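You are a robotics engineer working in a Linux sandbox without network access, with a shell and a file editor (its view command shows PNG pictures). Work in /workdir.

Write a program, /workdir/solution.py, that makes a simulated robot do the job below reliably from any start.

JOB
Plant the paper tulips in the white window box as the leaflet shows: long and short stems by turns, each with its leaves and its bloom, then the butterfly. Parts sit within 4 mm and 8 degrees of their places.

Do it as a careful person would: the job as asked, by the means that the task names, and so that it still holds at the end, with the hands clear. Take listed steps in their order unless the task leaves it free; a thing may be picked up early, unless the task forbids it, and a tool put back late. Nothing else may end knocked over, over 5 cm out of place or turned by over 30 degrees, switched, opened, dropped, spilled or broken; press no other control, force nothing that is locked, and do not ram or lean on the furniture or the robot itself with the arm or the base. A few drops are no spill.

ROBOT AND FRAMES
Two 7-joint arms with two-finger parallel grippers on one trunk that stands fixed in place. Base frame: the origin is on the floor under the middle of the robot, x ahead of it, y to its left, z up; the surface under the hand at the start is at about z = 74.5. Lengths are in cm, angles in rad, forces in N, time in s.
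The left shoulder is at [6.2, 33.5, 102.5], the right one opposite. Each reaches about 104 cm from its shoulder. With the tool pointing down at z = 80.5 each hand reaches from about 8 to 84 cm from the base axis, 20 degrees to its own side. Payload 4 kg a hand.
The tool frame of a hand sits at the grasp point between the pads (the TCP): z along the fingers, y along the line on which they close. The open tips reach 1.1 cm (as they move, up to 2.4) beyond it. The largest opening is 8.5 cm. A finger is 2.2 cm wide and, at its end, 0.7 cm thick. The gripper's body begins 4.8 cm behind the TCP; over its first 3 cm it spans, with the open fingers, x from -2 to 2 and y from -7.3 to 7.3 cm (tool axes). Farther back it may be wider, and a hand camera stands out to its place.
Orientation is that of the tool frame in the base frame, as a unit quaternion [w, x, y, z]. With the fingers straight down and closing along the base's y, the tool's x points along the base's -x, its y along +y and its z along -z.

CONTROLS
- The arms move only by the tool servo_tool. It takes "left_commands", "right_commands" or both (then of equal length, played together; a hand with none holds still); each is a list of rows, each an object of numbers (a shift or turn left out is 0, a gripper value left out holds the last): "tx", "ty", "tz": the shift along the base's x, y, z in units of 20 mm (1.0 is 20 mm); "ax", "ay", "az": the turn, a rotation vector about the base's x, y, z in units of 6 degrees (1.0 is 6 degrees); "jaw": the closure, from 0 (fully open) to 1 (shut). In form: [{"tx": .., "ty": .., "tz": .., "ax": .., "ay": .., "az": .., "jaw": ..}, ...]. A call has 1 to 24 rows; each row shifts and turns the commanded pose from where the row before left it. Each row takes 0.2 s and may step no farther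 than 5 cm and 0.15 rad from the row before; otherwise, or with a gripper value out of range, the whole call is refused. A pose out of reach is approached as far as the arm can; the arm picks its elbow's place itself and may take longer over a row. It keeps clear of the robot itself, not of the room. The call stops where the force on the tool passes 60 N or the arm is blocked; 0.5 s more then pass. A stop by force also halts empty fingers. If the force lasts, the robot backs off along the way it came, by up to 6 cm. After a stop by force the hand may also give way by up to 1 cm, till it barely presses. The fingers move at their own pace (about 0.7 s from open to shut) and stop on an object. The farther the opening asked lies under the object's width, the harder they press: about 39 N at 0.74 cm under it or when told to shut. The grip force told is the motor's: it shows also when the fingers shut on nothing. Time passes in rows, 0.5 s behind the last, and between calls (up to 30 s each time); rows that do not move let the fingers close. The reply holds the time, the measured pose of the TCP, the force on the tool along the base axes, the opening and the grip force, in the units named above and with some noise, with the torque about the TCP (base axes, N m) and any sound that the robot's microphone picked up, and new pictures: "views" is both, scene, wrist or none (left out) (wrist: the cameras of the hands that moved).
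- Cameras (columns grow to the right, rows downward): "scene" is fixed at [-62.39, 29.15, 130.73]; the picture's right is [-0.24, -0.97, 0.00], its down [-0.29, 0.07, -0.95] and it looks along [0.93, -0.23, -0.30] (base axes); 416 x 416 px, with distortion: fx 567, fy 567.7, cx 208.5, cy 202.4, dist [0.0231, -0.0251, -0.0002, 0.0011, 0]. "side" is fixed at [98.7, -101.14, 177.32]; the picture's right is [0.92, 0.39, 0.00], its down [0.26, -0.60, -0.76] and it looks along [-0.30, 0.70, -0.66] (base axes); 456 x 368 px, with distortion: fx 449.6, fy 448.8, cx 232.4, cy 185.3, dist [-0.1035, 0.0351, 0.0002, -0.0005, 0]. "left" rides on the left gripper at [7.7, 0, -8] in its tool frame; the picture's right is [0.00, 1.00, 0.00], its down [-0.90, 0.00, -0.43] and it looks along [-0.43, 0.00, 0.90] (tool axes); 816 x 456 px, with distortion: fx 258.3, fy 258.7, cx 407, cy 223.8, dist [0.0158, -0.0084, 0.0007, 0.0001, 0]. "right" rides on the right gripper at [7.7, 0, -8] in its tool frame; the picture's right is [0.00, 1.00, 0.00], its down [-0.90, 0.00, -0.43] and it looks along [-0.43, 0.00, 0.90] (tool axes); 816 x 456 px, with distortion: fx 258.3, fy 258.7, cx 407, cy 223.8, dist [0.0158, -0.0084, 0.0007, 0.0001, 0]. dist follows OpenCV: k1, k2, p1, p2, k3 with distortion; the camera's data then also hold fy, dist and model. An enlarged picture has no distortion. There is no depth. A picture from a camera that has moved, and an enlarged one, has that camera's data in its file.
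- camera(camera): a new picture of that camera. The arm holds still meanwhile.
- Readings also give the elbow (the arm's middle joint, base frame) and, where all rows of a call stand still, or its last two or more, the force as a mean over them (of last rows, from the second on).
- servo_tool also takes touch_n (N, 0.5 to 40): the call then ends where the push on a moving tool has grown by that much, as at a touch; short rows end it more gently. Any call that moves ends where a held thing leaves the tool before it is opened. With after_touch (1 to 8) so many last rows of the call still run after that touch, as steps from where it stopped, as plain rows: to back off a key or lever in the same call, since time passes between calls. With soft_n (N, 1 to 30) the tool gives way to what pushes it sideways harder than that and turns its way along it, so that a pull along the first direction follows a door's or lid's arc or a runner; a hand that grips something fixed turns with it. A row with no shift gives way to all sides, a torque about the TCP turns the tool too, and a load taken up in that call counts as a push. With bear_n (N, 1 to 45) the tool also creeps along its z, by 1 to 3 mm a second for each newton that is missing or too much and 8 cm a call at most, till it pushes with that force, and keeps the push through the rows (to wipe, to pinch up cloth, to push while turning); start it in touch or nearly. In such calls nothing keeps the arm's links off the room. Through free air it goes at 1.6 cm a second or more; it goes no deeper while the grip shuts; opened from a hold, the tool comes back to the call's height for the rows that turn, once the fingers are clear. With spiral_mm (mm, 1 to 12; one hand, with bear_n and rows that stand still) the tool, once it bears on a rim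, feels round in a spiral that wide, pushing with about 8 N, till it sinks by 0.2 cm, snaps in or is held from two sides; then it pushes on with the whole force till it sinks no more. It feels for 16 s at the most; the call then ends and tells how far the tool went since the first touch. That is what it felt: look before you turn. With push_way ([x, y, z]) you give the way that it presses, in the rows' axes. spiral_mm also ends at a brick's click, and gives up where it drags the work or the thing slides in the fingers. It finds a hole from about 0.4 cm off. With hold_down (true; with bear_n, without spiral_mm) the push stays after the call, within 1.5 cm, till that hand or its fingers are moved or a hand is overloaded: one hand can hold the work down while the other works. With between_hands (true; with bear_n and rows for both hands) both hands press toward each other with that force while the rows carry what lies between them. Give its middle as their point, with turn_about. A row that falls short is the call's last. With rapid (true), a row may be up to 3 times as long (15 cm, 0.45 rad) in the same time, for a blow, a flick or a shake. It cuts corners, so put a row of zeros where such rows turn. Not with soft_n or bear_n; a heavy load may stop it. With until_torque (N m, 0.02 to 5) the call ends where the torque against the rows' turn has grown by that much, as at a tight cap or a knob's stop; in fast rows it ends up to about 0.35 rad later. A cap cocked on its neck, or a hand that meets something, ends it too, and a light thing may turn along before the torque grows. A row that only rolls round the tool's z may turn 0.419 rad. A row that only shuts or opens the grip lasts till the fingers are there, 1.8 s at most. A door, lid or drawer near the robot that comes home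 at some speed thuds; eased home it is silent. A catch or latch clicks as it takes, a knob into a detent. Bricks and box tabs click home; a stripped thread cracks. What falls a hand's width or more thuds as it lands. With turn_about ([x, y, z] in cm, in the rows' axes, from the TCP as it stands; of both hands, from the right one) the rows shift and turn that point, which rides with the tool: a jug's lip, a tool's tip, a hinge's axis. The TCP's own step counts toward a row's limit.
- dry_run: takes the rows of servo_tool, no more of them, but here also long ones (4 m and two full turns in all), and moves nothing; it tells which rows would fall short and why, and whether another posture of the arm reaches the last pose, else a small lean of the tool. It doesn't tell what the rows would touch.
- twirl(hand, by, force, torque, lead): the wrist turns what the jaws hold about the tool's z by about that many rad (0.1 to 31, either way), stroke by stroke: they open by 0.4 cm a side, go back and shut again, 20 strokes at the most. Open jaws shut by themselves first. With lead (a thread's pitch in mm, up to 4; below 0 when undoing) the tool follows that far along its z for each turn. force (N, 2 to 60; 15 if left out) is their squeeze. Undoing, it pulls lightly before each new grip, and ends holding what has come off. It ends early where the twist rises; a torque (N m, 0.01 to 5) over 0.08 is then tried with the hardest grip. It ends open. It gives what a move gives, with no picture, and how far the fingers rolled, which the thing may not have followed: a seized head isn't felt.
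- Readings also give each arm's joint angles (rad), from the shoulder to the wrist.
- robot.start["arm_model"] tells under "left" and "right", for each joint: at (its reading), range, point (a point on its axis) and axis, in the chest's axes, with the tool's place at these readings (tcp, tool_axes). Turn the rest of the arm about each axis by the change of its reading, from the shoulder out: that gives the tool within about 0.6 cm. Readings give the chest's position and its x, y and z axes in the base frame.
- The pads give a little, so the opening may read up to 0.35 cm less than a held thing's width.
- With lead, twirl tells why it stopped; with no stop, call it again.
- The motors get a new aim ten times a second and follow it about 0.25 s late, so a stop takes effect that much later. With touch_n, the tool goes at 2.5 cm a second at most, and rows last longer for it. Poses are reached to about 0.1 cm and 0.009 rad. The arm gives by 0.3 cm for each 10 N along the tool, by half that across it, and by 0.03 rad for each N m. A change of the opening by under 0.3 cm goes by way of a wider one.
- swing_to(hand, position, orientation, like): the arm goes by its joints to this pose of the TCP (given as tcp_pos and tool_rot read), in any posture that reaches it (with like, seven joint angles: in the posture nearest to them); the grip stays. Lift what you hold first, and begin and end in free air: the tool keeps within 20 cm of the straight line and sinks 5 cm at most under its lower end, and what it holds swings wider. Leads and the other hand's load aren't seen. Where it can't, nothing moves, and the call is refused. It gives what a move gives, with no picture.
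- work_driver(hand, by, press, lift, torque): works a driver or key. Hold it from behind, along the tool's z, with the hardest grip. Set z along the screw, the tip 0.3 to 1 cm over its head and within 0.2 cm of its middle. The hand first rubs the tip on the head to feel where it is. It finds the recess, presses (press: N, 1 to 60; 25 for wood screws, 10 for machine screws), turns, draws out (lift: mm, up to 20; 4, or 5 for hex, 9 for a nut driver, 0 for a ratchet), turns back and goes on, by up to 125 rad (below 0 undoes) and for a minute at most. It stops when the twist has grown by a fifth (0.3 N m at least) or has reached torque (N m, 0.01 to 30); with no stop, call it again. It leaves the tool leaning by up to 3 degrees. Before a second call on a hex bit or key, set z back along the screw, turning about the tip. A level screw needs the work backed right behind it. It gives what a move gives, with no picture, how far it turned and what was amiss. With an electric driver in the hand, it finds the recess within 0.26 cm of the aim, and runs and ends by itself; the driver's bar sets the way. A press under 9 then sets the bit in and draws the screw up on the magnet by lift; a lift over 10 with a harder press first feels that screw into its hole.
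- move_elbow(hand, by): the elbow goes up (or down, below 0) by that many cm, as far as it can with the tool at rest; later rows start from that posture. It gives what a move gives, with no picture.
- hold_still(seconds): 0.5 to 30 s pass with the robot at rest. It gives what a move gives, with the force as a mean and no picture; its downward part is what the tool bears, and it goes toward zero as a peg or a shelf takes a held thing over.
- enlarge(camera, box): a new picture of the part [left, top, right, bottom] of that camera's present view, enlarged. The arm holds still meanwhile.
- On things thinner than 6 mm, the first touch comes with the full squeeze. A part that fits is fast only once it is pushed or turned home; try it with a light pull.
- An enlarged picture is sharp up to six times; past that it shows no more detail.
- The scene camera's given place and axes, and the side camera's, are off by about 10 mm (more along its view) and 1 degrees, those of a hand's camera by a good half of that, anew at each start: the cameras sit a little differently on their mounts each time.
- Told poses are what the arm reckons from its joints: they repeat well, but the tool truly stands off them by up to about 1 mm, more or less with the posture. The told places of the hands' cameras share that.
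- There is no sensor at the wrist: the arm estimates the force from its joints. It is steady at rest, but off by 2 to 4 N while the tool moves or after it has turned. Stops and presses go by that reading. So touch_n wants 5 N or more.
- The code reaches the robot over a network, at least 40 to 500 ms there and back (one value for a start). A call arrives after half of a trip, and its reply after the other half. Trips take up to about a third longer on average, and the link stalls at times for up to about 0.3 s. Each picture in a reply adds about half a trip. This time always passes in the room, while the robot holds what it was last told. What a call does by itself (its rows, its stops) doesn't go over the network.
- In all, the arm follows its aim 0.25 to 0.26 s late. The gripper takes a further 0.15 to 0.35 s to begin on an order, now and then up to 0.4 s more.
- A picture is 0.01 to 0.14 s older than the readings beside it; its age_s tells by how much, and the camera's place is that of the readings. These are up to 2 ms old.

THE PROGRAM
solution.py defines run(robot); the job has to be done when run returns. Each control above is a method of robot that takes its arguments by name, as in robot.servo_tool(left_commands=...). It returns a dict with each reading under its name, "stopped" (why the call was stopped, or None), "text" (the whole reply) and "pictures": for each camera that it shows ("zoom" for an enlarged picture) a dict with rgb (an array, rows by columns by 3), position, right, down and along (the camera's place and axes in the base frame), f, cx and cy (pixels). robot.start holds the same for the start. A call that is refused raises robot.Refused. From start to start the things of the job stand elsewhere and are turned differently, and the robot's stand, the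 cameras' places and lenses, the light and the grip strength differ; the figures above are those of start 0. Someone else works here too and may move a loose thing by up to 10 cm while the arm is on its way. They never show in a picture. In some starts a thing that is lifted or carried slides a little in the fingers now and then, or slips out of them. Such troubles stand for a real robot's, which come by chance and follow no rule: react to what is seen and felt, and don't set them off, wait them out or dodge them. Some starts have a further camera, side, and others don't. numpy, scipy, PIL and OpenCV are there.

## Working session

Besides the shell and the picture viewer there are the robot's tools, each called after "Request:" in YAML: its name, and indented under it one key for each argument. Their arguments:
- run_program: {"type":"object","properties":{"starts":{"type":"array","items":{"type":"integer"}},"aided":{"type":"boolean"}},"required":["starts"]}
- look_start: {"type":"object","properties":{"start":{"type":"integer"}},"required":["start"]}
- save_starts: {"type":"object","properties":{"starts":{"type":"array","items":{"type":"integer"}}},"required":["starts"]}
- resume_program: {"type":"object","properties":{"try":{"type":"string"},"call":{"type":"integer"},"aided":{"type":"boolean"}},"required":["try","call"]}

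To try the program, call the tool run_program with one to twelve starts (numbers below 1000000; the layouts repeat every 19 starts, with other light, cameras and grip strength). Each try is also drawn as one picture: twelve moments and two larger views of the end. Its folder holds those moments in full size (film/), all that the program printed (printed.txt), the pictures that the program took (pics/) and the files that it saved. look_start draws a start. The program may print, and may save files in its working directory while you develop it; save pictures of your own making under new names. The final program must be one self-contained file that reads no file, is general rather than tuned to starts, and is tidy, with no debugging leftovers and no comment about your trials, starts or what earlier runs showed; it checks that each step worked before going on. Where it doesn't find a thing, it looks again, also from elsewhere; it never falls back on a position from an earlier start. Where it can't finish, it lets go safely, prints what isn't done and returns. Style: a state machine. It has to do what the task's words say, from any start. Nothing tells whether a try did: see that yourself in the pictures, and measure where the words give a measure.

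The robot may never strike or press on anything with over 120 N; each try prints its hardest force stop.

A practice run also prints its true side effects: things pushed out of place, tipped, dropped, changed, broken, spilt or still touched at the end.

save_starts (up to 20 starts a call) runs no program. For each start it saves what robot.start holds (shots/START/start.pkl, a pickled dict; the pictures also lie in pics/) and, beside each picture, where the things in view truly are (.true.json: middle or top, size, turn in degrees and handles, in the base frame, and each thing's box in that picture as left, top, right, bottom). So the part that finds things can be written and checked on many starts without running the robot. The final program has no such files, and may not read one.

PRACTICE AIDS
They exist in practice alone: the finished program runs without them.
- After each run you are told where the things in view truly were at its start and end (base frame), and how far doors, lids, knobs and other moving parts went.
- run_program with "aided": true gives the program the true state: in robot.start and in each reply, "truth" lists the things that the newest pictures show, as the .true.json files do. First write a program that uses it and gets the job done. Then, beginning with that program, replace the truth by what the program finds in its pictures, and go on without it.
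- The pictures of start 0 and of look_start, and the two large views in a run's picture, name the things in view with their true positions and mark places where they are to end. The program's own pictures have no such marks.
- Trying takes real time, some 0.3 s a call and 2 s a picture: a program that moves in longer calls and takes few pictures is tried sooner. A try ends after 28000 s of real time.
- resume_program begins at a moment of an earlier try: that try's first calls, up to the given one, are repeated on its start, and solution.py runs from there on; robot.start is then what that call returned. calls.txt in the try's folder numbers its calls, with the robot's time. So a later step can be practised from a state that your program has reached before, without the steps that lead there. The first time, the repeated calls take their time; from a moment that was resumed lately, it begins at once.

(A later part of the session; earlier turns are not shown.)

```bash
cd /workdir; cat src/h_plan.py src/e_view.py
```

```text
# ---------------------------------------------------------------------------------------------
# Grips, and routes that bring a part to its goal

STAND_OFF = 5.5


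@dataclass(eq=False)
class Grip:
    """A way to hold a part: the tool's pose in the part's frame, the width between the pads, the opening
    to come with, and the motion, in the tool frame, by which the part lines up as the pads close."""
    hold: np.ndarray
    width: float
    opening: float
    cost: float = 0
    for_planting: bool = True
    lining_up: np.ndarray = field(default_factory=pose)


def pinches(shape, contact, depth, width, cost, for_planting=True, lined_up=None, play=1.2):
    """The grips at a contact frame, with the finger tips depth beyond it, that the shape itself allows.
    If the pads come askew, lined_up is where the contact frame lies once they have closed."""
    grips = []
    for side in turns_about_z(2):
        offset = pose((depth - tip_reach(width)) * Z) @ side
        lining_up = inverse((contact if lined_up is None else lined_up) @ offset) @ contact @ offset
        grip = Grip(contact @ offset, width, round(width + play, 1), cost, for_planting, lining_up)
        way_in = np.array([backed(grip.hold, distance) for distance in (0, 1.5, 3, 4.5)])
        if cloud_gap(hand_shape(grip.opening), way_in, shape.skin).min() > 0.25:
            grips.append(grip)
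    return grips


def leaning(spot, tilt, heading=0):
    """A contact frame that closes along x. Its fingers point down, leaning toward y by tilt degrees."""
    return pose(spot) @ turn(Z, heading) @ turn(X, tilt) @ frame((0, 0, 0), X, -Z)


def rod_depth(tilt, inset):
    """The depth at which the pads' leading corner is inset beyond a rod's axis."""
    return (inset - PAD_WIDTH / 2 * abs(np.cos(np.radians(tilt)))) / np.sin(np.radians(tilt))


@lru_cache(maxsize=None)
def grips_for(shape):
    options = []
    if shape in STEMS:
        top = shape.corners[:, 2].max()
        options += [(leaning((0, 0, top - 1.5), tilt), 1.2, 1.0, tilt / 60) for tilt in (0, 15, 30, 45, 60, 90)]
        options += [(leaning((0, 0, top - below), tilt), rod_depth(tilt, 0.38), 1.0, 2.5 + abs(tilt - 90) / 30)
                    for below in (2.5, 5) for tilt in (45, 65, 90)]
    elif shape is BUTTERFLY:
        options += [(leaning((0, 0, height), tilt, heading), rod_depth(tilt, inset), 0.8, cost + abs(tilt - 80) / 80)
                    for height, inset, cost in ((5.4, 1.3, 0), (5.0, 0.7, 0.5), (5.6, 0.38, 1.2), (3.0, 0.7, 2))
                    for tilt in (35, 50, 70, 90, 115) for heading in range(0, 360, 15)]
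    elif shape is BLOOM:
        options += [(leaning((0, 0, 2.2), tilt), 0.7, 3.55, abs(tilt - 45) / 70) for tilt in range(0, 181, 15)]
    else:
        options += leaf_pinches()
    return [grip for option in options for grip in pinches(shape, *option)]


def leaf_pinches():
    """A leaf pair is held by the two edges of a blade, by a blade's faces, or by its sleeve."""
    waist, blade = (0, -1.67, 4.43), frame((0, 2.3, 5.1), (0, 0.93, -0.365), (0, -0.365, -0.93))
    for tilt, heading in product((0, 15, 30, 42, 55, 68, 80, 90), (0, -13, 13, -26, 26)):
        yield leaning(waist, tilt, heading), 0.9, 2.55, abs(tilt - 50) / 60 + abs(heading) / 8, True, leaning(waist, tilt)
    for swing in range(-90, 91, 15):
        yield blade @ turn(Y, swing), 1.0, 0.7, 1.5
    for swing, roll in product((-30, -15, 0, 15, 30), (22, 40)):
        near_tip = blade @ pose(-0.3 * Z)
        yield near_tip @ turn(Y, swing) @ turn(X, roll), 0.9, 0.7, 2 + roll / 15, False, near_tip @ turn(Y, swing), 1.5 + roll / 40
    for sign in (-1, 1):
        for swing in (45, 60, 75, 90):
            yield blade @ turn(Y, sign * swing), rod_depth(swing, 0.85), 0.7, 2
        for (swing, inset), outward in product(((105, 0.7), (120, 0.7), (134, 0.7), (140, 0.58), (144, 0.42)), (-0.3, 0.2, 0.8)):
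            corner = blade @ pose((sign * inset, 0, -outward)) @ turn(Y, sign * swing)
            yield corner @ pose(sign * PAD_WIDTH / 2 * X), 0, 0.7, swing / 25 + outward - 2 * inset, False
    for tilt in range(90, 181, 15):
        yield leaning((0, 0, 1.3), tilt), 0.6, 2.05, 1, False


@dataclass(eq=False)
class Station:
    """A place for a part, the shift that takes the part from there clear of all else, the cost of using it,
    and the motion by which the part settles when it is let go there."""
    place: np.ndarray
    lift: np.ndarray
    cost: float = 0
    settling: np.ndarray = field(default_factory=pose)

    @classmethod
    def at(cls, place, shape, obstacles, aside=np.zeros(3), **details):
        lifts = aside + np.arange(1.5, 19, 0.5)[:, None] * Z
        gaps = obstacles.gap(carry(place, shape.points) + lifts[:, None]).min(1)
        return cls(place, lifts[(gaps >= min(1.1, gaps.max() - 0.1)).argmax()], **details)

    @classmethod
    def of(cls, part, scene, obstacles):
        """The station that a part is at. From under the leaflet it has to be drawn out sideways."""
        (left, _, _), (right, _, _) = LEAFLET[0]
        x, behind, _ = carry(inverse(scene.kit @ LEAFLET_LEAN), part.points).T
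        under = x[(behind > 0.3) & (x > left - 0.7) & (x < right + 0.7)]
        aside = min(left - 0.9 - under.max(), right + 0.9 - under.min(), key=abs) if len(under) else 0
        return cls.at(part.place, part.shape, obstacles, aside * scene.kit[:3, 0])

    def way_out(self, tool):
        """The tool poses that take the part away from here."""
        sideways = [0.7 * Z, self.lift * (1, 1, 0) + 0.7 * Z] if self.lift[:2].any() else []
        return [moved(tool, shift) for shift in (*sideways, self.lift + 0.5 * Z)]


def tool_costs(arms, tools, lifts, opening, obstacles):
    """What it costs each arm to come to each tool pose along the fingers, and to lift from it."""
    gap, cost = np.full(len(tools), 2.0), np.zeros((len(arms), len(tools)))
    stops = [tools, backed(tools, STAND_OFF), moved(tools, lifts), backed(tools, STAND_OFF / 2)]
    stops += [moved(tools, lifts * (1, 1, share)) for share in (0.25, 0.5, 0.75)]
    for number, stop in enumerate(stops):
        for some in np.array_split(np.flatnonzero(np.isfinite(cost).any(0)), len(tools) // 3000 + 1):
            gap[some] = np.minimum(gap[some], obstacles.hand_gap(stop[some], opening))
            cost[:, gap < 0.25] = np.inf
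            some = some[gap[some] >= 0.25]
            for row, arm in zip(cost, arms if number < 3 and len(some) else ()):
                strain, elbows = best_postures(arm.side, stop[some])
                row[some] += np.where(obstacles.arm_gap(stop[some], elbows) > 1.5, strain / 4, np.inf)
    return cost + np.maximum(1.4 - gap, 0) ** 2 * 1.5


def access(arms, shape, stations, grips, obstacles):
    """Tool poses by station, grip and symmetry, and each arm's cost for them."""
    holds = shape.symmetries @ np.array([grip.hold for grip in grips])[:, None]
    tools = np.array([station.place for station in stations])[:, None, None] @ holds
    lifts = np.broadcast_to(np.array([station.lift for station in stations])[:, None, None], (*tools.shape[:3], 3))
    openings = np.array([[grip.opening] for grip in grips])
    cost = np.full((len(arms), *tools.shape[:3]), np.inf)
    for opening in np.unique(openings):
        some = (openings == opening) & (tools[..., 2, 2] < 0.2)
        keys = np.round(np.c_[tools[some].reshape(-1, 16), lifts[some]] + 1e-4, 2)
        _, first, again = np.unique(keys, axis=0, return_index=True, return_inverse=True)
        cost[:, some] = tool_costs(arms, tools[some][first], lifts[some][first], opening, obstacles)[:, again.ravel()]
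    return tools, cost


def brink(spots):
    """How near to the table's edge spots of the kit's frame are: 1 at the edge, 0 from 13 cm inward."""
    low, high = np.array(TABLE)[:, :2]
    return np.maximum(1 - np.minimum(spots[..., :2] - low, high - spots[..., :2]).min(-1) / 13, 0)


def free_spots(scene, obstacles, count):
    """Roomy spots on the mat, in front of the box and beside it."""
    spots = np.array([(x, y, 0) for x in np.arange(-9, 47) for y in np.arange(-17.5, 4)])
    room = obstacles.tree.query(carry(scene.kit, spots + 2.5 * Z))[0]
    room = np.minimum(room, Boxes([block(*WINDOW_BOX)]).gap(spots + Z) - 1)
    merit = np.minimum(room, 6.5) - length(carry(scene.kit, spots) - (55, -15, 75)) / 15 - 4 * brink(spots)
    chosen = []
    for index in np.argsort(-merit):
        if room[index] > 2.8 and len(chosen) < count and all(length(spots[index] - spot) > 9 for spot in chosen):
            chosen.append(spots[index])
    return chosen


def way_stations(scene, shape, obstacles, last_hole):
    """Places where a part can be put down to be gripped anew. One that is to lie is let go
    a little above the mat, which leaves the hand room. The butterfly leans in the rack's wide holes."""
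    options = []
    if shape in RODS:
        waist, lean = pose(RACK_LEVEL / 2 * Z), turn(X, -8 if shape is BUTTERFLY else 0)
        for spin in turns_about_z(24 if shape is BUTTERFLY else 1):
            places = [pose(hole - RACK_LEVEL * Z) @ spin for hole in RACK_HOLES[[0, 2, 4]]]
            options += [(place, place @ waist @ lean @ inverse(waist), 5.5) for place in places]
            options += [(pose(HOLES[-1] - HOLE_DEPTH * Z) @ spin,) * 2 + (4.5,)] * last_hole
    for spot, (lying, rest) in product(free_spots(scene, obstacles, 3 if shape in RODS else 5), enumerate(shape.rests[:2])):
        resting = moved(rest, -carry(rest, shape.middle) * (1, 1, 0) - carry(rest, shape.corners)[:, 2].min() * Z)
        places = [pose(spot) @ spin @ resting for spin in turns_about_z(8 if lying else 12)]
        if lying or shape not in RODS:
            options += [(moved(place, 0.9 * Z), place, 7) if lying else (place, place, 4) for place in places]
    stations = []
    for place, rest, cost in options:
        points = carry(scene.kit @ rest, shape.points)
        above = points[points[:, 2] > scene.kit[2, 3] + (SOIL_LEVEL + 1 if place[2, 2] > 0.99 and shape in RODS else 0.8)]
        if min(obstacles.gap(above).min(initial=9), obstacles.tree.query(points)[0].min()) > 0.7:
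            settling, cost = scene.kit @ rest @ inverse(scene.kit @ place), cost + 3 * brink(carry(rest, shape.middle))
            stations.append(Station.at(scene.kit @ place, shape, obstacles, cost=cost, settling=settling))
    return stations


@dataclass(eq=False)
class Pick:
    cost: float
    arm: Arm
    tool: np.ndarray
    grip: Grip
    station: Station

    def resembles(self, arms, tools):
        """Which of these arms at these tool poses would make much the same pick."""
        alike = (angle_between(tools, self.tool) < 20) & (length(tools[..., :3, 3] - self.tool[:3, 3]) < 2)
        return np.array([alike & (arm is self.arm) for arm in arms])


class Route:
    """The ways to bring a part to a goal: at once, or with stops to grip it anew. With no goal, out of the way."""

    UNKNOWN = 30

    def __init__(self, scene, arms, part, goal=None, obstacles=None):
        self.scene, self.arms, self.part, self.shape = scene, arms, part, part.shape
        self.obstacles, self.grips = obstacles or scene.obstacles(but=[part]), grips_for(part.shape)
        self.goal = None if goal is None else Station.at(goal, self.shape, self.obstacles)
        self.grip_costs = np.array([[grip.cost + arm.reluctance for grip in self.grips] for arm in arms])

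    def access(self, stations, grips=None, arms=None):
        return access(arms or self.arms, self.shape, stations, grips or self.grips, self.obstacles)

    @cached_property
    def plantings(self):
        """The tool poses that plant the part, by grip and symmetry, and each arm's cost for them."""
        tools, cost = self.access([self.goal])
        return tools[0], np.where(np.c_[[grip.for_planting for grip in self.grips]], cost[:, 0], np.inf)

    @property
    def direct(self):
        """The cost of planting at once, by arm and grip."""
        return np.full(self.grip_costs.shape, np.inf) if self.goal is None else self.plantings[1].min(-1)

    @cached_property
    def detours(self):
        """The way stations, the cost of going on from each, and the cost by arm and grip of going by them."""
        stations = way_stations(self.scene, self.shape, self.obstacles, self.shape is BUTTERFLY and bool(self.goal))
        if not stations:
            return [], np.empty(0), self.direct
        settled = [Station(station.settling @ station.place, station.lift) for station in stations]
        arrive, depart, onward = self.access(stations)[1].min(-1), self.access(settled)[1].min(-1), self.direct
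        for _ in range(2):
            leave = (depart + (self.grip_costs + (onward if self.goal else 0))[:, None]).min((0, 2))
            leave = np.minimum(leave, self.UNKNOWN) + [station.cost for station in stations]
            onward = np.minimum(self.direct, (arrive + leave[:, None]).min(1))
        return stations, leave, onward

    def picks(self, roundabout, failed):
        """Different ways to pick the part up, best first. Those like the failed ones cost more."""
        station = Station.of(self.part, self.scene, self.obstacles)
        tools, cost = (values.squeeze(axis) for values, axis in zip(self.access([station]), (0, 1)))
        onward = np.full(cost.shape, np.inf)
        if self.goal:
            turning = angle_between(tools[:, :, None], self.plantings[0][:, None]) / 300
            onward = (self.plantings[1][:, :, None] + turning).min(-1)
        if roundabout and np.isfinite(cost).any():
            onward = np.minimum(onward, self.detours[2][..., None] + 0.6)
        total, picks = cost + self.grip_costs[..., None] + onward, []
        for pick in failed:
            total += 5 * pick.resembles(self.arms, tools)
        while len(picks) < 8 and np.isfinite(total).any():
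            a, g, s = np.unravel_index(total.argmin(), total.shape)
            picks.append(Pick(total[a, g, s], self.arms[a], tools[g, s], self.grips[g], station))
            total[picks[-1].resembles(self.arms, tools)] = np.inf
        return picks

    def drops(self, arm, grip):
        """The stations to put the held part at, each with a tool pose, best first."""
        def options(stations, onward, count):
            tools, cost = self.access(stations, [grip], [arm])
            total = cost[0, :, 0] + np.c_[onward] + angle_between(tools[:, 0], arm.tool) / 200
            best = np.unravel_index(np.argsort(total, axis=None)[:min(np.isfinite(total).sum(), count)], total.shape)
            return [(stations[i], tools[i, 0, s]) for i, s in zip(*best)]

        if self.goal and grip.for_planting:
            yield from options([self.goal], [0], 6)
        if self.detours[0]:
            yield from options(*self.detours[:2], 8)


def part_above(scene, part, place, least_height):
    """A part, with its lowest point over a height, that is in the way straight above this one at a place; or None."""
    points = carry(place, part.shape.points)
    for other in scene.located(but=[part]):
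        if (other.shape not in STEMS or part.shape in RODS) and other.points[:, 2].min() > least_height:
            apart = other.points[:, None] - points
            if ((length(apart[..., :2]) < 0.4) & (apart[..., 2] > 0)).any():
                return other
    return None


# ---------------------------------------------------------------------------------------------
# The leaflet's steps


@dataclass(eq=False)
class Task:
    """A part of this name at this place in the kit's frame, on the stem that another task plants."""
    name: str
    shape: Shape
    hole: int
    place: np.ndarray
    stem: "Task" = None

    def errors(self, part, scene):
        """How far a part is from this task's place, in cm and in degrees."""
        goal = scene.kit @ self.place
        place = self.shape.most_like(part.place, goal)
        angle = np.degrees(np.arccos(min(place[2, 2], 1))) if self.shape in STEMS else angle_between(place, goal)
        return length(carry(place, self.shape.middle) - carry(goal, self.shape.middle)), angle

    def doer(self, scene):
        """The part that sits in this task's place, or None."""
        for part in scene.located():
            if part.name == self.name and np.less(self.errors(part, scene), (0.36, 6.5)).all():
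                return part
        return None


def leaflet():
    """The tasks in their order: long stems, short stems, leaves, blooms, and the butterfly."""
    feet = [pose(hole - HOLE_DEPTH * Z) for hole in HOLES]
    stems = {hole: Task("long stem", LONG_STEM, hole, feet[hole]) for hole in (0, 2, 4)}
    stems.update({hole: Task("short stem", SHORT_STEM, hole, feet[hole]) for hole in (1, 3)})
    leaves = [Task("leaf pair", LEAF, hole, pose(HOLES[hole]), stems[hole]) for hole in range(5)]
    blooms = [Task(f"{BLOOM_ORDER[hole]} bloom", BLOOM, hole,
                   moved(feet[hole], 2 * stems[hole].shape.core - SOCKET_DEPTH * Z), stems[hole]) for hole in (1, 3, 0, 2, 4)]
    return [*stems.values(), *leaves, *blooms, Task("butterfly", BUTTERFLY, 5, feet[5] @ turn(Z, 180))]


TASKS = leaflet()


# ---------------------------------------------------------------------------------------------
# Pictures

# The ranges of hue in degrees and of saturation: in plain light, and where the picture glares.
COLOURS = {
    "red": ((-8, 11, 0.5, 1), (-6, 11, 0.42, 1)),
    "orange": ((11, 33, 0.55, 1), (11, 42, 0.48, 1)),
    "yellow": ((35, 65, 0.58, 1), (42, 65, 0.38, 1)),
    "green": ((70, 150, 0.25, 1), (70, 150, 0.2, 1)),
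    "blue": ((170, 228, 0.2, 1), (170, 228, 0.15, 1)),
    "purple": ((245, 295, 0.25, 1), (245, 293, 0.15, 1)),
    "pink": ((300, 352, 0.22, 1), (293, 350, 0.09, 1)),
    "wood": ((25, 50, 0.22, 0.62), (25, 62, 0.15, 0.5)),
}


class View:
    """One picture of a hand camera."""

    def __init__(self, picture, arm):
        self.rgb, self.arm, self.opening = picture["rgb"], arm, arm.width
        self.focal, self.centre = picture["f"], np.array([picture["cx"], picture["cy"]])
        self.told = frame(picture["position"], picture["down"], picture["along"])
        self.size = np.array(self.rgb.shape[1::-1])

    @property
    def tool(self):
        return self.told @ inverse(CAMERA_MOUNT)

    @property
    def camera(self):
        return self.told @ self.arm.camera_error

    @property
    def eye(self):
        return self.camera[:3, 3]

    def project(self, points, camera=None):
        """The pixels and depths of points."""
        local = carry(inverse(self.camera if camera is None else camera), points)
        depth = np.maximum(local[..., 2], 0.5)
        return self.centre + self.focal * local[..., :2] / depth[..., None], depth

    def contains(self, pixels, border=0):
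        return ((pixels >= border) & (pixels <= self.size - 1 - border)).all(-1)

    def on_level(self, pixels, height):
        """The points at this height that show at these pixels."""
        rays = np.c_[(pixels - self.centre) / self.focal, np.ones(len(pixels))] @ self.camera[:3, :3].T
        return self.eye + rays * (height - self.eye[2]) / np.minimum(rays[:, 2:], -1e-3)

    @cached_property
    def colours(self):
        """An image with one bit for each of the colours."""
        smooth = cv2.GaussianBlur(self.rgb.astype(np.float32) / 255, (0, 0), 0.5)
        hue, saturation, value = cv2.split(cv2.cvtColor(smooth, cv2.COLOR_RGB2HSV))

        def within(first, last, palest, fullest):
            return ((hue - first) % 360 < last - first) & (saturation > palest) & (saturation <= fullest)

        masks = [np.where(value > 0.955, within(*glaring), within(*plain)) for plain, glaring in COLOURS.values()]
        tinted = (saturation * value > 0.035) & ((saturation > 0.3) | (value > 0.4))
        return np.packbits(masks, axis=0, bitorder="little")[0] * tinted

    def mask(self, colour):
        """Which pixels have this colour."""
        return self.colours & (1 << list(COLOURS).index(colour)) > 0

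    def read(self, image, pixels):
        """An image's values at the nearest pixels."""
        columns, rows = np.moveaxis(np.clip(np.round(pixels), 0, self.size - 1).astype(int), -1, 0)
        return image[rows, columns]

    def shows(self, points, screens):
        """Whether points lie in the picture, with neither the hand nor a screen before them."""
        to_tool = inverse(self.tool)
        by_hand = hand_shape(round(self.opening, 1)).hide(carry(to_tool, self.eye), carry(to_tool, points), 0.1)
        pixels, depth = self.project(points)
        return self.contains(pixels, 3) & (depth > 3) & ~by_hand & ~screens.hide(self.eye, points, 0.15)

    def hull(self, points):
        """The indices of the points that span their convex outline, in turn, and their pixels."""
        pixels = self.project(points)[0]
        order = cv2.convexHull(pixels.astype(np.float32), returnPoints=False).ravel()
        return order, pixels[order]

    def cover(self, parts):
        """The pixels that these parts cover or nearly touch."""
        image = np.zeros(self.rgb.shape[:2], np.uint8)
        for part in parts:
            if self.project(part.middle)[1] > part.shape.radius:
                for piece in part.shape.pieces:
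                    cv2.fillConvexPoly(image, np.round(self.hull(carry(part.place, piece))[1]).astype(np.int32), 1)
        return cv2.dilate(image, np.ones((5, 5), np.uint8)) > 0

    def edge_offsets(self, pixels, normals, colour, reach):
        """How far along each normal the colour's nearest outer edge lies, in pixels; inf without one."""
        steps = np.arange(-int(reach) - 2, int(reach) + 3)
        inside = self.read(self.mask(colour), pixels[:, None] + steps[:, None] * normals[:, None])
        leaving = inside[:, :-2] & ~inside[:, 1:-1] & ~inside[:, 2:]
        nearest = np.where(leaving, np.abs(steps[:-2] + 0.5), np.inf).argmin(1)
        offsets = steps[nearest] + 0.5
        span = np.linspace(-2.25, 2.25, 10) * np.clip(self.focal / 400, 1, 1.8)
        for _ in range(2):
            across = (pixels[:, None] + (offsets[:, None] + span)[..., None] * normals[:, None]).astype(np.float32)
            profile = cv2.remap(self.rgb, across[..., 0], across[..., 1], cv2.INTER_LINEAR).astype(float)
            profile -= profile[:, -1:]
            share = (profile * profile[:, :1]).sum(-1) / ((profile[:, :1] ** 2).sum(-1) + 1)
            offsets = offsets + np.clip(np.clip(share, 0, 1).sum(1) - 5, -2, 2) * (span[1] - span[0])
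        return np.where(leaving.any(1) & (length(profile[:, 0]) > 12), offsets, np.inf)
```

```bash
cd /workdir; cat src/d_arm.py; cat dev_tail.py; cat off.py
```

```text
# ---------------------------------------------------------------------------------------------
# Moving an arm


class Setback(Exception):
    """A step did not work."""


class NoWay(Setback):
    """The hand finds no clear way to a pose."""


def hand_pose(position, heading, tilt):
    """The tool pose with the fingers down, tilted away from the robot, and the camera on the far side."""
    return moved(turn(Z, heading) @ turn(Y, -tilt) @ turn(X, 180), position)


@lru_cache(maxsize=None)
def roomy_postures(side):
    """Postures with the hand high over the table."""
    toward = np.sign(SHOULDERS[side][1])
    spots = ((44, 22 * toward, 118), (60, 5 * toward, 122), (46, -4 * toward, 120))
    tools = [hand_pose(spot, 0, tilt) @ spin for spot in spots for tilt in (0, 40, 80) for spin in turns_about_z(4)]
    joints, cost, _ = all_postures(side, np.array(tools))
    upright = len(ELBOW_SWIVELS) // 2
    return joints[:, :, upright][np.isfinite(cost[:, :, upright])]


class Trip:
    """The ways to a tool pose. The servo leads the hand out of the clutter and into it;
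    in the open, the servo or a swing of the joints carries it over."""

    STEP, TOP = 1.3, SURFACE_HEIGHT + 42
    MOVES = np.array([move for move in product((-1, 0, 1), (-1, 0, 1), (0, 1)) if any(move)])

    def __init__(self, arm, obstacles, opening, load=None):
        self.arm, self.side, self.obstacles, self.opening, self.load = arm, arm.side, obstacles, opening, load
        self.swings = {}

    def gaps(self, tools):
        return self.obstacles.hand_gap(tools, self.opening, self.load)

    def is_clear(self, path, margin, growth=0.15):
        """Whether the hand keeps the margin, or near the ends as much as it has there."""
        gaps = self.gaps(path)
        come = np.r_[0, np.cumsum(length(np.diff(path[:, :3, 3], axis=0)) + angle_between(path[1:], path[:-1]) / 5)]
        needed = np.minimum(gaps[0] + growth * come, max(gaps[-1], 0.5) + growth * (come[-1] - come)) - 0.3
        return (gaps >= np.minimum(needed, margin)).all()

    def way_up(self, tool):
        """Tool poses in small steps from this one up into the open, or as high as a way is found."""
        queue, seen, best = [(0, 0, [(0, 0, 0)], self.gaps(tool[None])[0])], {(0, 0, 0)}, [(0, 0, 0)]
        while queue and len(seen) < 2500 and tool[2, 3] + self.STEP * best[-1][2] < self.TOP:
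            _, cost, trail, widest = heappop(queue)
            best = trail if trail[-1][2] > best[-1][2] else best
            cells = [cell for cell in map(tuple, trail[-1] + self.MOVES) if cell not in seen]
            if cells:
                seen.update(cells)
                tools = moved(np.tile(tool, (len(cells), 1, 1)), self.STEP * np.array(cells))
                for cell, gap, strain in zip(cells, self.gaps(tools), best_postures(self.side, tools)[0]):
                    if gap >= min(widest - 0.25, 1.2) and np.isfinite(strain):
                        total = cost + length(np.subtract(cell, trail[-1])) + max(2.5 - gap, 0) + strain / 2
                        heappush(queue, (total - 4 * cell[2], total, trail + [cell], max(widest, gap)))
        return moved(np.tile(tool, (len(best), 1, 1)), self.STEP * np.array(best))

    def track(self, joints, path):
        """The joint angles along a path, as far as the servo follows it with the arm clear of the room."""
        track, elbows = follow(self.side, joints, path)
        clear = self.obstacles.arm_gap(path[:len(track)], elbows) > 1 if len(track) else []
        return track[:np.argmin([*clear, False])]

    def goal_postures(self, onward):
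        """Joint angles at the start of a path from which the servo can follow it, the nearest and easiest first."""
        found = []
        for guide in {len(onward) // 2, 0}:
            joints, cost, _ = (values[0] for values in all_postures(self.side, onward[guide][None]))
            cost = cost + 0.15 * ((joints - self.arm.joints) ** 2).sum(-1)
            for branch, swivel in enumerate(cost.argmin(1)):
                if np.isfinite(cost[branch, swivel]):
                    back = self.track(joints[branch, swivel], onward[guide::-1])
                    if len(back) > guide and len(self.track(back[-1], onward)) == len(onward):
                        found.append((cost[branch, swivel], back[-1]))
        found = [joints for _, joints in sorted(found, key=lambda entry: entry[0])]
        return [joints for i, joints in enumerate(found) if all(length(joints - other) > 1 for other in found[:i])][:3]

    def arc(self, first, last):
        """The tool's poses and the elbow's places in a swing."""
        frames = [arm_frames(self.side, joints) for joints in line(first, last, 0.06)]
        return np.array([tool for tool, _, _ in frames]), np.array([points[3] for _, _, points in frames])

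    def can_swing(self, postures):
        for first, last in zip(postures, postures[1:]):
            key = (*first, *last)
            if key not in self.swings:
                arc, elbows = self.arc(first, last)
                before_trunk = min(arc[:, 0, 3].min(), backed(arc, HAND_LENGTH)[:, 0, 3].min()) > 14
                self.swings[key] = before_trunk and self.obstacles.arm_gap(arc, elbows).min() > 1 and self.is_clear(arc, 2.5, 0.3)
            if not self.swings[key]:
                return False
        return True

    def sweep(self, postures):
        """How high a swing takes the tool, plus how far it strays aside."""
        places = self.arc(*postures)[0][:, :3, 3]
        return places[:, 2].max() + cKDTree(line(places[0, :2], places[-1, :2], 1)).query(places[:, :2])[0].max()

    def can_servo(self, leave, arrive, onward, with_ease):
        across = straight_path([leave[-1], arrive[-1]], 1.5)
        if not self.is_clear(across, 1.5):
            return False
        path = np.vstack([leave, across, arrive[::-1], onward])
        track = self.track(self.arm.joints, path)
        if len(track) < len(path) or not with_ease:
            return len(track) == len(path)
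        joints, (strain, elbow) = track[-len(onward)], best_postures(self.side, onward[:1])
        return length(arm_frames(self.side, joints)[2][3] - elbow[0]) < 18 and joint_strain(joints) < strain[0] + 1

    def ways(self, goal, then):
        """The ways, lowest first: the poses to leave by, the postures to swing through, and the poses to arrive by."""
        def up_to(way, height):
            return way[:np.searchsorted(way[:, 2, 3], height - 0.1) + 1]

        start, onward = self.arm.tool, straight_path([goal, *then], 2.0)
        if self.can_servo(start[None], goal[None], onward, with_ease=True):
            yield start[None], [], goal[None]
        ends = self.goal_postures(onward)
        if not ends:
            return
        out, into = self.way_up(start), self.way_up(goal)
        firsts = np.vstack([self.arm.joints, self.track(self.arm.joints, out)[1:]])
        lasts = [np.vstack([end, self.track(end, into)[1:]]) for end in ends]
        heights = np.minimum(max(start[2, 3], goal[2, 3]) + np.array([0, 4, 9, 15, 22, 40]), self.TOP)
        options = []
        for height in np.unique(heights):
            leave, arrive = up_to(out[:len(firsts)], height), up_to(into, height)
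            swings = [[firsts[len(leave) - 1], last[len(arrive) - 1]] for last in lasts if len(last) >= len(arrive)]
            options += [(height, leave, [], arrive, True), (height + 25, leave, [], arrive, False)]
            options += [(self.sweep(swing) + 4 + joint_strain(swing[1]), leave, swing, arrive, True) for swing in swings]
        for _, leave, swing, arrive, with_ease in sorted(options, key=lambda option: option[0]):
            if self.can_swing(swing) if swing else self.can_servo(leave, arrive, onward, with_ease):
                yield leave, swing, arrive
        for count, last in product((1, 2), lasts):
            chains = ([firsts[-1], *stops, last[-1]] for stops in product(roomy_postures(self.side), repeat=count))
            for swing in filter(self.can_swing, sorted(chains, key=lambda swing: length(np.diff(swing, axis=0)).sum())[:300]):
                yield out[:len(firsts)], swing, into[:len(last)]


def corners_of(path):
    """The poses of a path without those that it runs straight through."""
    steps = np.diff(path[:, :3, 3], axis=0)
    return [tool for tool, bend in zip(path, [1, *length(np.diff(steps, axis=0)), 1]) if bend > 0.01]


class Arm:
    def __init__(self, robot, side):
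        self.robot, self.side = robot, side
        self.camera_error = np.eye(4)
        self.calibrated = self.parked = False
        self.read(robot.start)
        self.opening = self.width

    @property
    def reluctance(self):
        """The cost of using this arm. The right one does the work wherever it can."""
        return 0 if self.side == "right" else 2 if self.calibrated else 5

    @property
    def lowest(self):
        return carry(self.tool, hand_shape(round(self.width, 1)).corners)[:, 2].min()

    def read(self, reply):
        w, x, y, z = reply[f"{self.side}_tool_rot"]
        self.tool = pose(reply[f"{self.side}_tcp_pos"], Rotation.from_quat([x, y, z, w]).as_matrix())
        self.joints = np.array(reply[f"{self.side}_joint angles"])
        self.width = reply[f"{self.side}_grip_width"]
        self.force = np.array(reply[f"{self.side}_wrist_force"])
        self.stopped = reply.get("stopped")

    def play(self, rows, **options):
        """Runs servo rows; False if they were stopped."""
        for first in range(0, len(rows), 24):
            try:
                self.read(self.robot.servo_tool(**{f"{self.side}_commands": rows[first:first + 24]}, **options))
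            except self.robot.Refused as refusal:
                raise Setback(f"the move was refused ({refusal})")
            if self.stopped:
                return False
        return True

    def jaw(self, opening):
        self.opening = float(np.clip(opening, 0, FULL_OPENING))
        return {"jaw": 1 - self.opening / FULL_OPENING}

    def glide(self, stops, pace=4.0, opening=None, **options):
        """Moves along straight lines through the stops, by pace cm a row."""
        rows = []
        for start, end in zip([self.tool, *stops], stops):
            path = straight_path([start, end], pace, min(0.14, 0.06 * pace))
            shift, swivel = (path[1] - start)[:3, 3] / 2, np.degrees(rotation_between(start, path[1])) / 6
            row = dict(zip(("tx", "ty", "tz", "ax", "ay", "az"), map(float, (*shift, *swivel))))
            rows += [dict(row) for _ in path[1:]] + [{"tx": 0.0}]
        if opening is not None:
            rows[0].update(self.jaw(opening))
        return self.play(rows[:-1], **options)

    def set_fingers(self, opening):
        self.play([self.jaw(opening), {"tx": 0.0}])

    def sink(self, height, pace, touch):
        """Goes straight down until the TCP is at this height; False if it touches something first."""
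        return self.tool[2, 3] < height + 0.03 or self.glide([moved(self.tool, (height - self.tool[2, 3]) * Z)], pace, touch_n=touch)

    def withdraw(self, shift, obstacles):
        """Shifts the hand as far as the way is clear and the joints can follow."""
        trip, path = Trip(self, obstacles, self.width), straight_path([self.tool, moved(self.tool, shift)], 1.5)
        path = path[:len(follow(self.side, self.joints, path)[0])]
        while len(path) > 1 and not trip.is_clear(path, 0.5, 0):
            path = path[:-1]
        if len(path) > 1:
            self.glide([path[-1]], pace=2.0)

    def is_at(self, goal, tolerance=0.6):
        return length((goal - self.tool)[:3, 3]) < tolerance and angle_between(goal, self.tool) < 4 * tolerance

    def settle(self, goal, point, tolerance=0.05):
        """Trims the pose until a point of the tool frame is where the goal pose puts it."""
        for _ in range(4):
            miss = carry(goal, point) - carry(self.tool, point)
            skew = angle_between(goal, self.tool) > 0.7
            if length(miss * (1, 1, 0.4)) < tolerance and not skew:
                break
            self.glide([goal if skew else moved(self.tool, miss)], pace=1.0)

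    def swing(self, postures):
        """Goes by the joints through the postures, in short stretches; False if that is refused or stopped."""
        for first, last in zip(postures, postures[1:]):
            for joints in np.linspace(first, last, int(np.abs(last - first)[:6].max() / 1.2) + 2)[1:]:
                tool = arm_frames(self.side, joints)[0]
                x, y, z, w = Rotation.from_matrix(tool[:3, :3]).as_quat().tolist()
                try:
                    self.read(self.robot.swing_to(hand=self.side, position=tool[:3, 3].tolist(),
                                                  orientation=[w, x, y, z], like=joints.tolist()))
                except self.robot.Refused:
                    return False
                if self.stopped or np.abs(self.joints - joints).max() > 0.5:
                    return False
        return True

    def travel(self, goal, obstacles, opening=None, load=None, then=()):
        """Goes to the goal by a clear way, in a posture that can go on through the poses in then."""
        self.parked = False
        for failures in range(6):
            trip = Trip(self, obstacles, max(opening or 0, self.width), load)
            ways = list(islice(trip.ways(goal, then), failures // 2 + 1))
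            if not ways:
                break
            leave, postures, arrive = ways[-1]
            out, into = corners_of(leave)[1:], corners_of(arrive[::-1])
            if not postures:
                self.glide(out + into, opening=opening)
            elif self.glide(out) and self.swing(postures):
                self.glide(into, opening=opening)
            if self.stopped:
                raise Setback(f"stopped on the way ({self.stopped})")
            if self.is_at(goal):
                return
        raise NoWay("no clear way")

    def photograph(self, points=None):
        """A view of the hand camera: all of it, or enlarged round some points."""
        whole = np.array([816, 456])
        half, middle = whole / 2, whole / 2
        if points is not None:
            local = carry(inverse(self.tool @ CAMERA_MOUNT @ self.camera_error), points)
            pixels = middle + 258 * local[:, :2] / np.maximum(local[:, 2:], 2)
            half = half * np.clip(((np.ptp(pixels, axis=0) + 36) / whole).max(), 0.18, 1)
            middle = np.clip((pixels.min(0) + pixels.max(0)) / 2, half, whole - half)
        box = np.round([*(middle - half), *(middle + half)]).astype(int).tolist()
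        return View(self.robot.enlarge(camera=self.side, box=box)["pictures"]["zoom"], self)




import pickle, time, traceback
np.set_printoptions(precision=2,suppress=True,linewidth=200)
LIMIT=1800
LOG=open('log.txt','w');EV=[]
def log(*a):
    print(*a,file=LOG,flush=True)
_print=print
def print(*a,file=None,flush=False):
    if file is not None: return _print(*a,file=file,flush=True)
    log('PRINT',*a)
    if str(a[0]).startswith(('Not done','The window','Trace')): _print(*a)
class Proxy:
    def __init__(s,r): s.r=r;s.start=r.start;s.Refused=r.Refused;s.n=0;s.t=0;s.truth=None
    def __getattr__(s,name):
        def f(**k):
            s.n+=1
            if s.t>LIMIT: raise RuntimeError('dev time limit')
            try: R=getattr(s.r,name)(**k)
            except s.r.Refused as e: log('   refused',s.n,name,str(e)[:150]);raise
            s.t=R.get('time',s.t)
            if R.get('truth') is not None and name=='enlarge': s.truth=R['truth']
            side='left' if 'left_commands' in k or k.get('hand')=='left' else 'right'
            if R.get('stopped'): log('   stop',s.n,str(R['stopped']).split(': ',1)[-1][:40],np.array(R[side+'_tcp_pos']),np.array(R[side+'_wrist_force']))
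            if 'heard' in R.get('text',''): log('   sound',s.n,[l for l in R['text'].split('\n') if 'heard' in l])
            if name!='enlarge': EV.append(('move',s.n,side,R[side+'_tcp_pos'],R[side+'_wrist_force'],R[side+'_grip_width'],R[side+'_joint angles'],R[side+'_tool_rot']))
            return R
        return f
def terr(part,P=None):
    P=part.place if P is None else P
    T=RB.truth
    if isinstance(T,dict): T=T.get('things')
    if not T or P is None: return ''
    key={'long':'long','shor':'short','leaf':'leaf','butt':'butterfly'}.get(part.name[:4],part.colour)
    T=[t for t in T if key in t['name']]
    if not T: return 'notruth'
    c=carry(P,(part.shape.corners.min(0)+part.shape.corners.max(0))/2)
    t=min(T,key=lambda t:length(np.array(t['centre'])-c))
    return 'err %s tilt %.1f/%s yaw %.0f/%s'%(c-t['centre'],np.degrees(np.arccos(np.clip(P[2,2],-1,1))),t.get('tilt'),np.degrees(np.arctan2(P[1,0],P[0,0])),t.get('yaw'))
def kp(J,p): return carry(inverse(J.scene.kit),p).round(1)
def desc(J,T):
    z=J.scene.kit[:3,:3].T@T[:3,2];return 'tilt %d az %d'%(np.degrees(np.arccos(-z[2])),np.degrees(np.arctan2(z[1],z[0])))
_photo=Arm.photograph
def photo(self,points=None):
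    v=_photo(self,points);v.n=RB.n
    EV.append(('view',RB.n,dict(opening=v.opening,focal=v.focal,centre=v.centre,told=v.told,size=v.size),self.side,JOB.scene.kit,[p.place for p in JOB.scene.parts],self.camera_error,JOB.route and JOB.scene.parts.index(JOB.part),RB.truth))
    return v
Arm.photograph=photo
_tr=Arm.travel;NW=[]
def travel(self,goal,obstacles,opening=None,load=None,then=()):
    st=(RB.n,self.side,self.tool,self.joints,self.width,goal,obstacles.solids.blocks,obstacles.points,opening,load,then)
    try: _tr(self,goal,obstacles,opening,load,then)
    except NoWay:
        log('   noway',len(NW),RB.n);NW.append(st)
        if len(NW)<40: pickle.dump(NW,open('noway.pkl','wb'))
        raise
Arm.travel=travel
_fh=fit_held
def fit_held(view,part,scene):
    P=_fh(view,part,scene)
    if P is None: log('   held',view.n,'None');return P
    t=Sight(view,part,P,scene).tally(P);d=inverse(view.tool)
    log('   held',view.n,'%d/%d %.2f'%(t.agreeing,t.failing,t.shown),'foot',(d@P-d@part.place)[:3,3],'rot',np.degrees(rotation_between(d@part.place,d@P)).round(1),terr(part,P))
    return P
def wrap(name):
    f=getattr(Job,name)
    def g(J,*a):
        t0=time.process_time();n0=RB.n
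        try: nx=f(J,*a)
        except Setback as e: log(n0,'%.0fs'%RB.t,name,'SETBACK',e);raise
        x='';S=J.scene
        if name in('survey','inspect','hunt'): x='missing %s'%[p.name for p in S.missing()]
        if name=='survey': x+=' kit %s %.2f cam %s %s'%(S.kit[:3,3],np.degrees(np.arctan2(S.kit[1,0],S.kit[0,0])),J.arm.camera_error[:3,3],np.degrees(rotation_between(np.eye(4),J.arm.camera_error)))
        if name=='choose':
            if nx==J.take_arm: k=J.picks[0];x='%s %s cost %.1f %s w %s %s%s'%(J.part.name,kp(J,J.part.middle),k.cost,k.arm.side,k.grip.width,desc(J,k.tool),'' if J.route.goal else ' CLEAR')
            else: x='-> %s %s'%(nx.__name__,[(p.name,kp(J,p.middle)) for p in S.located() if p.doubted])
        if name=='verify': x=nx.__name__+' '+terr(J.part)
        if name=='grasp': x='width %.2f'%J.arm.width
        if name=='bring': x=nx.__name__+(' goal ' if J.station is J.route.goal else ' stage %s up %.2f '%(kp(J,J.spot[:3,3]),J.spot[2,2]))+desc(J,J.spot@inverse(J.hold))
        if name=='aim' and J.mouth is not None: x='mouth %s'%(J.mouth-J.spot[:3,3])
        if name in('push_home',) or name=='insert' and nx!=J.push_home: x='%s left %s f %s'%(nx.__name__,(J.arm.tool@J.hold-J.spot)[:3,3],J.arm.force)
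        if name=='release': x='%s %s %s'%(len(J.part.sights),[np.array(t.errors(J.part,S)) for t in TASKS if t.name==J.part.name and t.errors(J.part,S)[0]<3],terr(J.part))
        c=time.process_time()-t0
        if x or c>3: log(n0,'%.0fs'%RB.t,name,x,'cpu %.0f'%c if c>3 else '')
        if name in('release','finish','survey'): pickle.dump(EV,open('ev.pkl','wb'))
        return nx
    g.__name__=name;setattr(Job,name,g)
for _n in 'find_box survey inspect hunt choose take_arm approach verify grasp lift bring aim insert push_home try_again set_down put_down release recover finish'.split(): wrap(_n)
def run(robot):
    global RB,JOB
    RB=Proxy(robot);JOB=Job(RB)
    if 'DEV_SETUP' in globals(): DEV_SETUP(JOB)
    try: JOB.run()
    except Exception: log(traceback.format_exc());_print(traceback.format_exc()[-400:])
    pickle.dump(EV,open('ev.pkl','wb'))
import glob,pickle,json,time,sys,types
exec(''.join(open(f).read() for f in sorted(glob.glob('/workdir/src/[a-z]_*.py'))))
np.set_printoptions(precision=2,suppress=True,linewidth=190)
def truth(s):
    T={}
    for f in glob.glob(f'/workdir/shots/{s%19}/pics/*.true.json'):
        for t in json.load(open(f))['things']: T[(t['name'],tuple(t['centre']))]=t
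    return list(T.values())
def true_kit(s):
    st=[t for t in truth(s) if t['name']=='short paper stem'];yaw=st[0]['yaw'];R=turn(Z,yaw)
    c=np.mean([t['centre'] for t in st],0);c[2]=75.4
    return moved(R,c+carry(R,(14,14,0)))
def mkviews(L,arm):
    V=[]
    for d in L:
        v=View.__new__(View);v.__dict__.update({k:x for k,x in d.items() if k!='tool'});v.arm=arm;V.append(v)
    return V
def load(d,cal=True):
    arm=types.SimpleNamespace(camera_error=np.eye(4),side='right')
    V=mkviews(pickle.load(open(d+'/wide.pkl','rb')),arm);S=Scene();S.kit=find_kit(V[0])
    if cal and S.kit is not None: S.kit=calibrate(arm,V,S.kit,HOLES,False)
    return S,V,arm
RUNS=[d for d in sorted(glob.glob('/workdir/runs/01[01]_*')) if not d.endswith(('t10','t14'))]
def num(d): return int(d.split('start')[-1])
def save(name,ims,cols,scale=1.0):
    ims=[cv2.resize(np.ascontiguousarray(i[...,::-1]),None,fx=scale,fy=scale,interpolation=cv2.INTER_AREA if scale<1 else cv2.INTER_CUBIC) for i in ims]
    H=max(i.shape[0] for i in ims);W=max(i.shape[1] for i in ims);M=np.zeros(((len(ims)+cols-1)//cols*H,cols*W,3),np.uint8)
    for k,i in enumerate(ims): M[k//cols*H:k//cols*H+i.shape[0],k%cols*W:k%cols*W+i.shape[1]]=i
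    cv2.imwrite('/workdir/tmp/'+name,M)
def true_parts(s):
    out=[]
    for t in truth(s):
        n=t['name'];sh=LONG_STEM if 'long' in n else SHORT_STEM if 'short' in n else LEAF if 'leaf' in n else BLOOM if 'tulip' in n else BUTTERFLY
        col='green' if sh in (LONG_STEM,SHORT_STEM,LEAF) else n.split()[0]
        P=moved(turn(Z,t['yaw']),np.array(t['centre'])-t['size'][2]/2*Z) if t['tilt']<5 else None
        p=Part(n,sh,col,P);p.t=t;out.append(p)
    return out
def sil(v,shape,P,pieces=None):
    m=np.zeros(v.rgb.shape[:2],np.uint8)
    for pc in (pieces or shape.pieces):
        cv2.fillConvexPoly(m,cv2.convexHull(np.round(v.project(carry(P,pc))[0]*16).astype(np.int32)),1,shift=4)
    return m
def found(d):
    S,V,arm=load(d);S.kit,pl=pickle.load(open(f'/workdir/tmp/found{num(d)}.pkl','rb'))
    for p,P in zip(S.parts,pl): p.place=P
    return S,V,arm
def crop(v,S,p,P,c=None,span=9,px=220,masks=True):
    c=carry(P,p.shape.middle) if c is None else c
    q,dep=v.project(c);h=span*v.focal/dep;k=px/2/h
    if not v.contains(q,-10): return None
    M=np.array([[k,0,px/2-k*q[0]],[0,k,px/2-k*q[1]]]);im=cv2.warpAffine(v.rgb,M,(px,px),flags=cv2.INTER_CUBIC)
    if masks:
        m=cv2.warpAffine((v.mask(p.colour)*255+v.mask('wood')*(p.shape is BUTTERFLY)*120).astype(np.uint8),M,(px,px),flags=cv2.INTER_NEAREST)
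    if P is not None:
        si=Sight(v,p,P,S);pts,n,o,b,sh=si.edges(P,.45)
        for a,oo,bb in zip(v.project(pts)[0]@M[:,:2].T+M[:,2],o,b): cv2.circle(im,tuple(np.round(a).astype(int).tolist()),1,(255,255,255) if abs(oo)<.05+1.5*bb else (255,0,0),-1)
        t=si.tally(P);cv2.putText(im,'%d/%d %.2f'%(t.agreeing,t.failing,t.shown),(2,12),0,.45,(255,255,0),1)
    return np.vstack([im,np.dstack([m]*3)]) if masks else im
def events(d):
    import os
    out={}
    for e in pickle.load(open(d+'/ev.pkl','rb')):
        if e[0]=='view': out[e[1]]=e
    return out
def state(d,n,E=None):
    e=(E or events(d))[n];_,n,vd,side,kit,pl,ce,pi,tr=e[:9]
    arm=types.SimpleNamespace(camera_error=ce,side=side);v=mkviews([vd],arm)[0]
    f=sorted(glob.glob(d+'/pics/*_zoom.png'),key=lambda f:int(f.split('/')[-1].split('_')[0]))[sorted(E or events(d)).index(n)];v.rgb=cv2.imread(f)[...,::-1].copy();v.n=n
    S=Scene();S.kit=kit
    for p,P in zip(S.parts,pl): p.place=P
    return S,v,(S.parts[pi] if pi is not None else None),tr
def tpose(tr,part):
    T=tr['things'] if isinstance(tr,dict) else tr
    key={'long':'long','shor':'short','leaf':'leaf','butt':'butterfly'}.get(part.name[:4],part.colour)
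    c=carry(part.place,(part.shape.corners.min(0)+part.shape.corners.max(0))/2)
    t=min((t for t in T if key in t['name']),key=lambda t:length(np.array(t['centre'])-c))
    return t,moved(part.place,t['centre']-c)
def show(v,S,p,P,px=300,pad=1.25):
    q=v.project(carry(P,p.shape.corners))[0];c=(q.min(0)+q.max(0))/2;h=np.ptp(q,axis=0).max()/2*pad;k=px/2/h
    M=np.array([[k,0,px/2-k*c[0]],[0,k,px/2-k*c[1]]]);im=cv2.warpAffine(v.rgb,M,(px,px),flags=cv2.INTER_CUBIC)
    si=Sight(v,p,P,S);pts,n,o,b,sh=si.edges(P,.45)
    for a,oo,bb in zip(v.project(pts)[0]@M[:,:2].T+M[:,2],o,b): cv2.circle(im,tuple(np.round(a).astype(int).tolist()),1,(255,255,255) if abs(oo)<.05+1.5*bb else (255,0,0),-1)
    t=si.tally(P);cv2.putText(im,'%d %d/%d %.2f'%(v.n,t.agreeing,t.failing,t.shown),(2,12),0,.45,(255,255,0),1)
    return im
```

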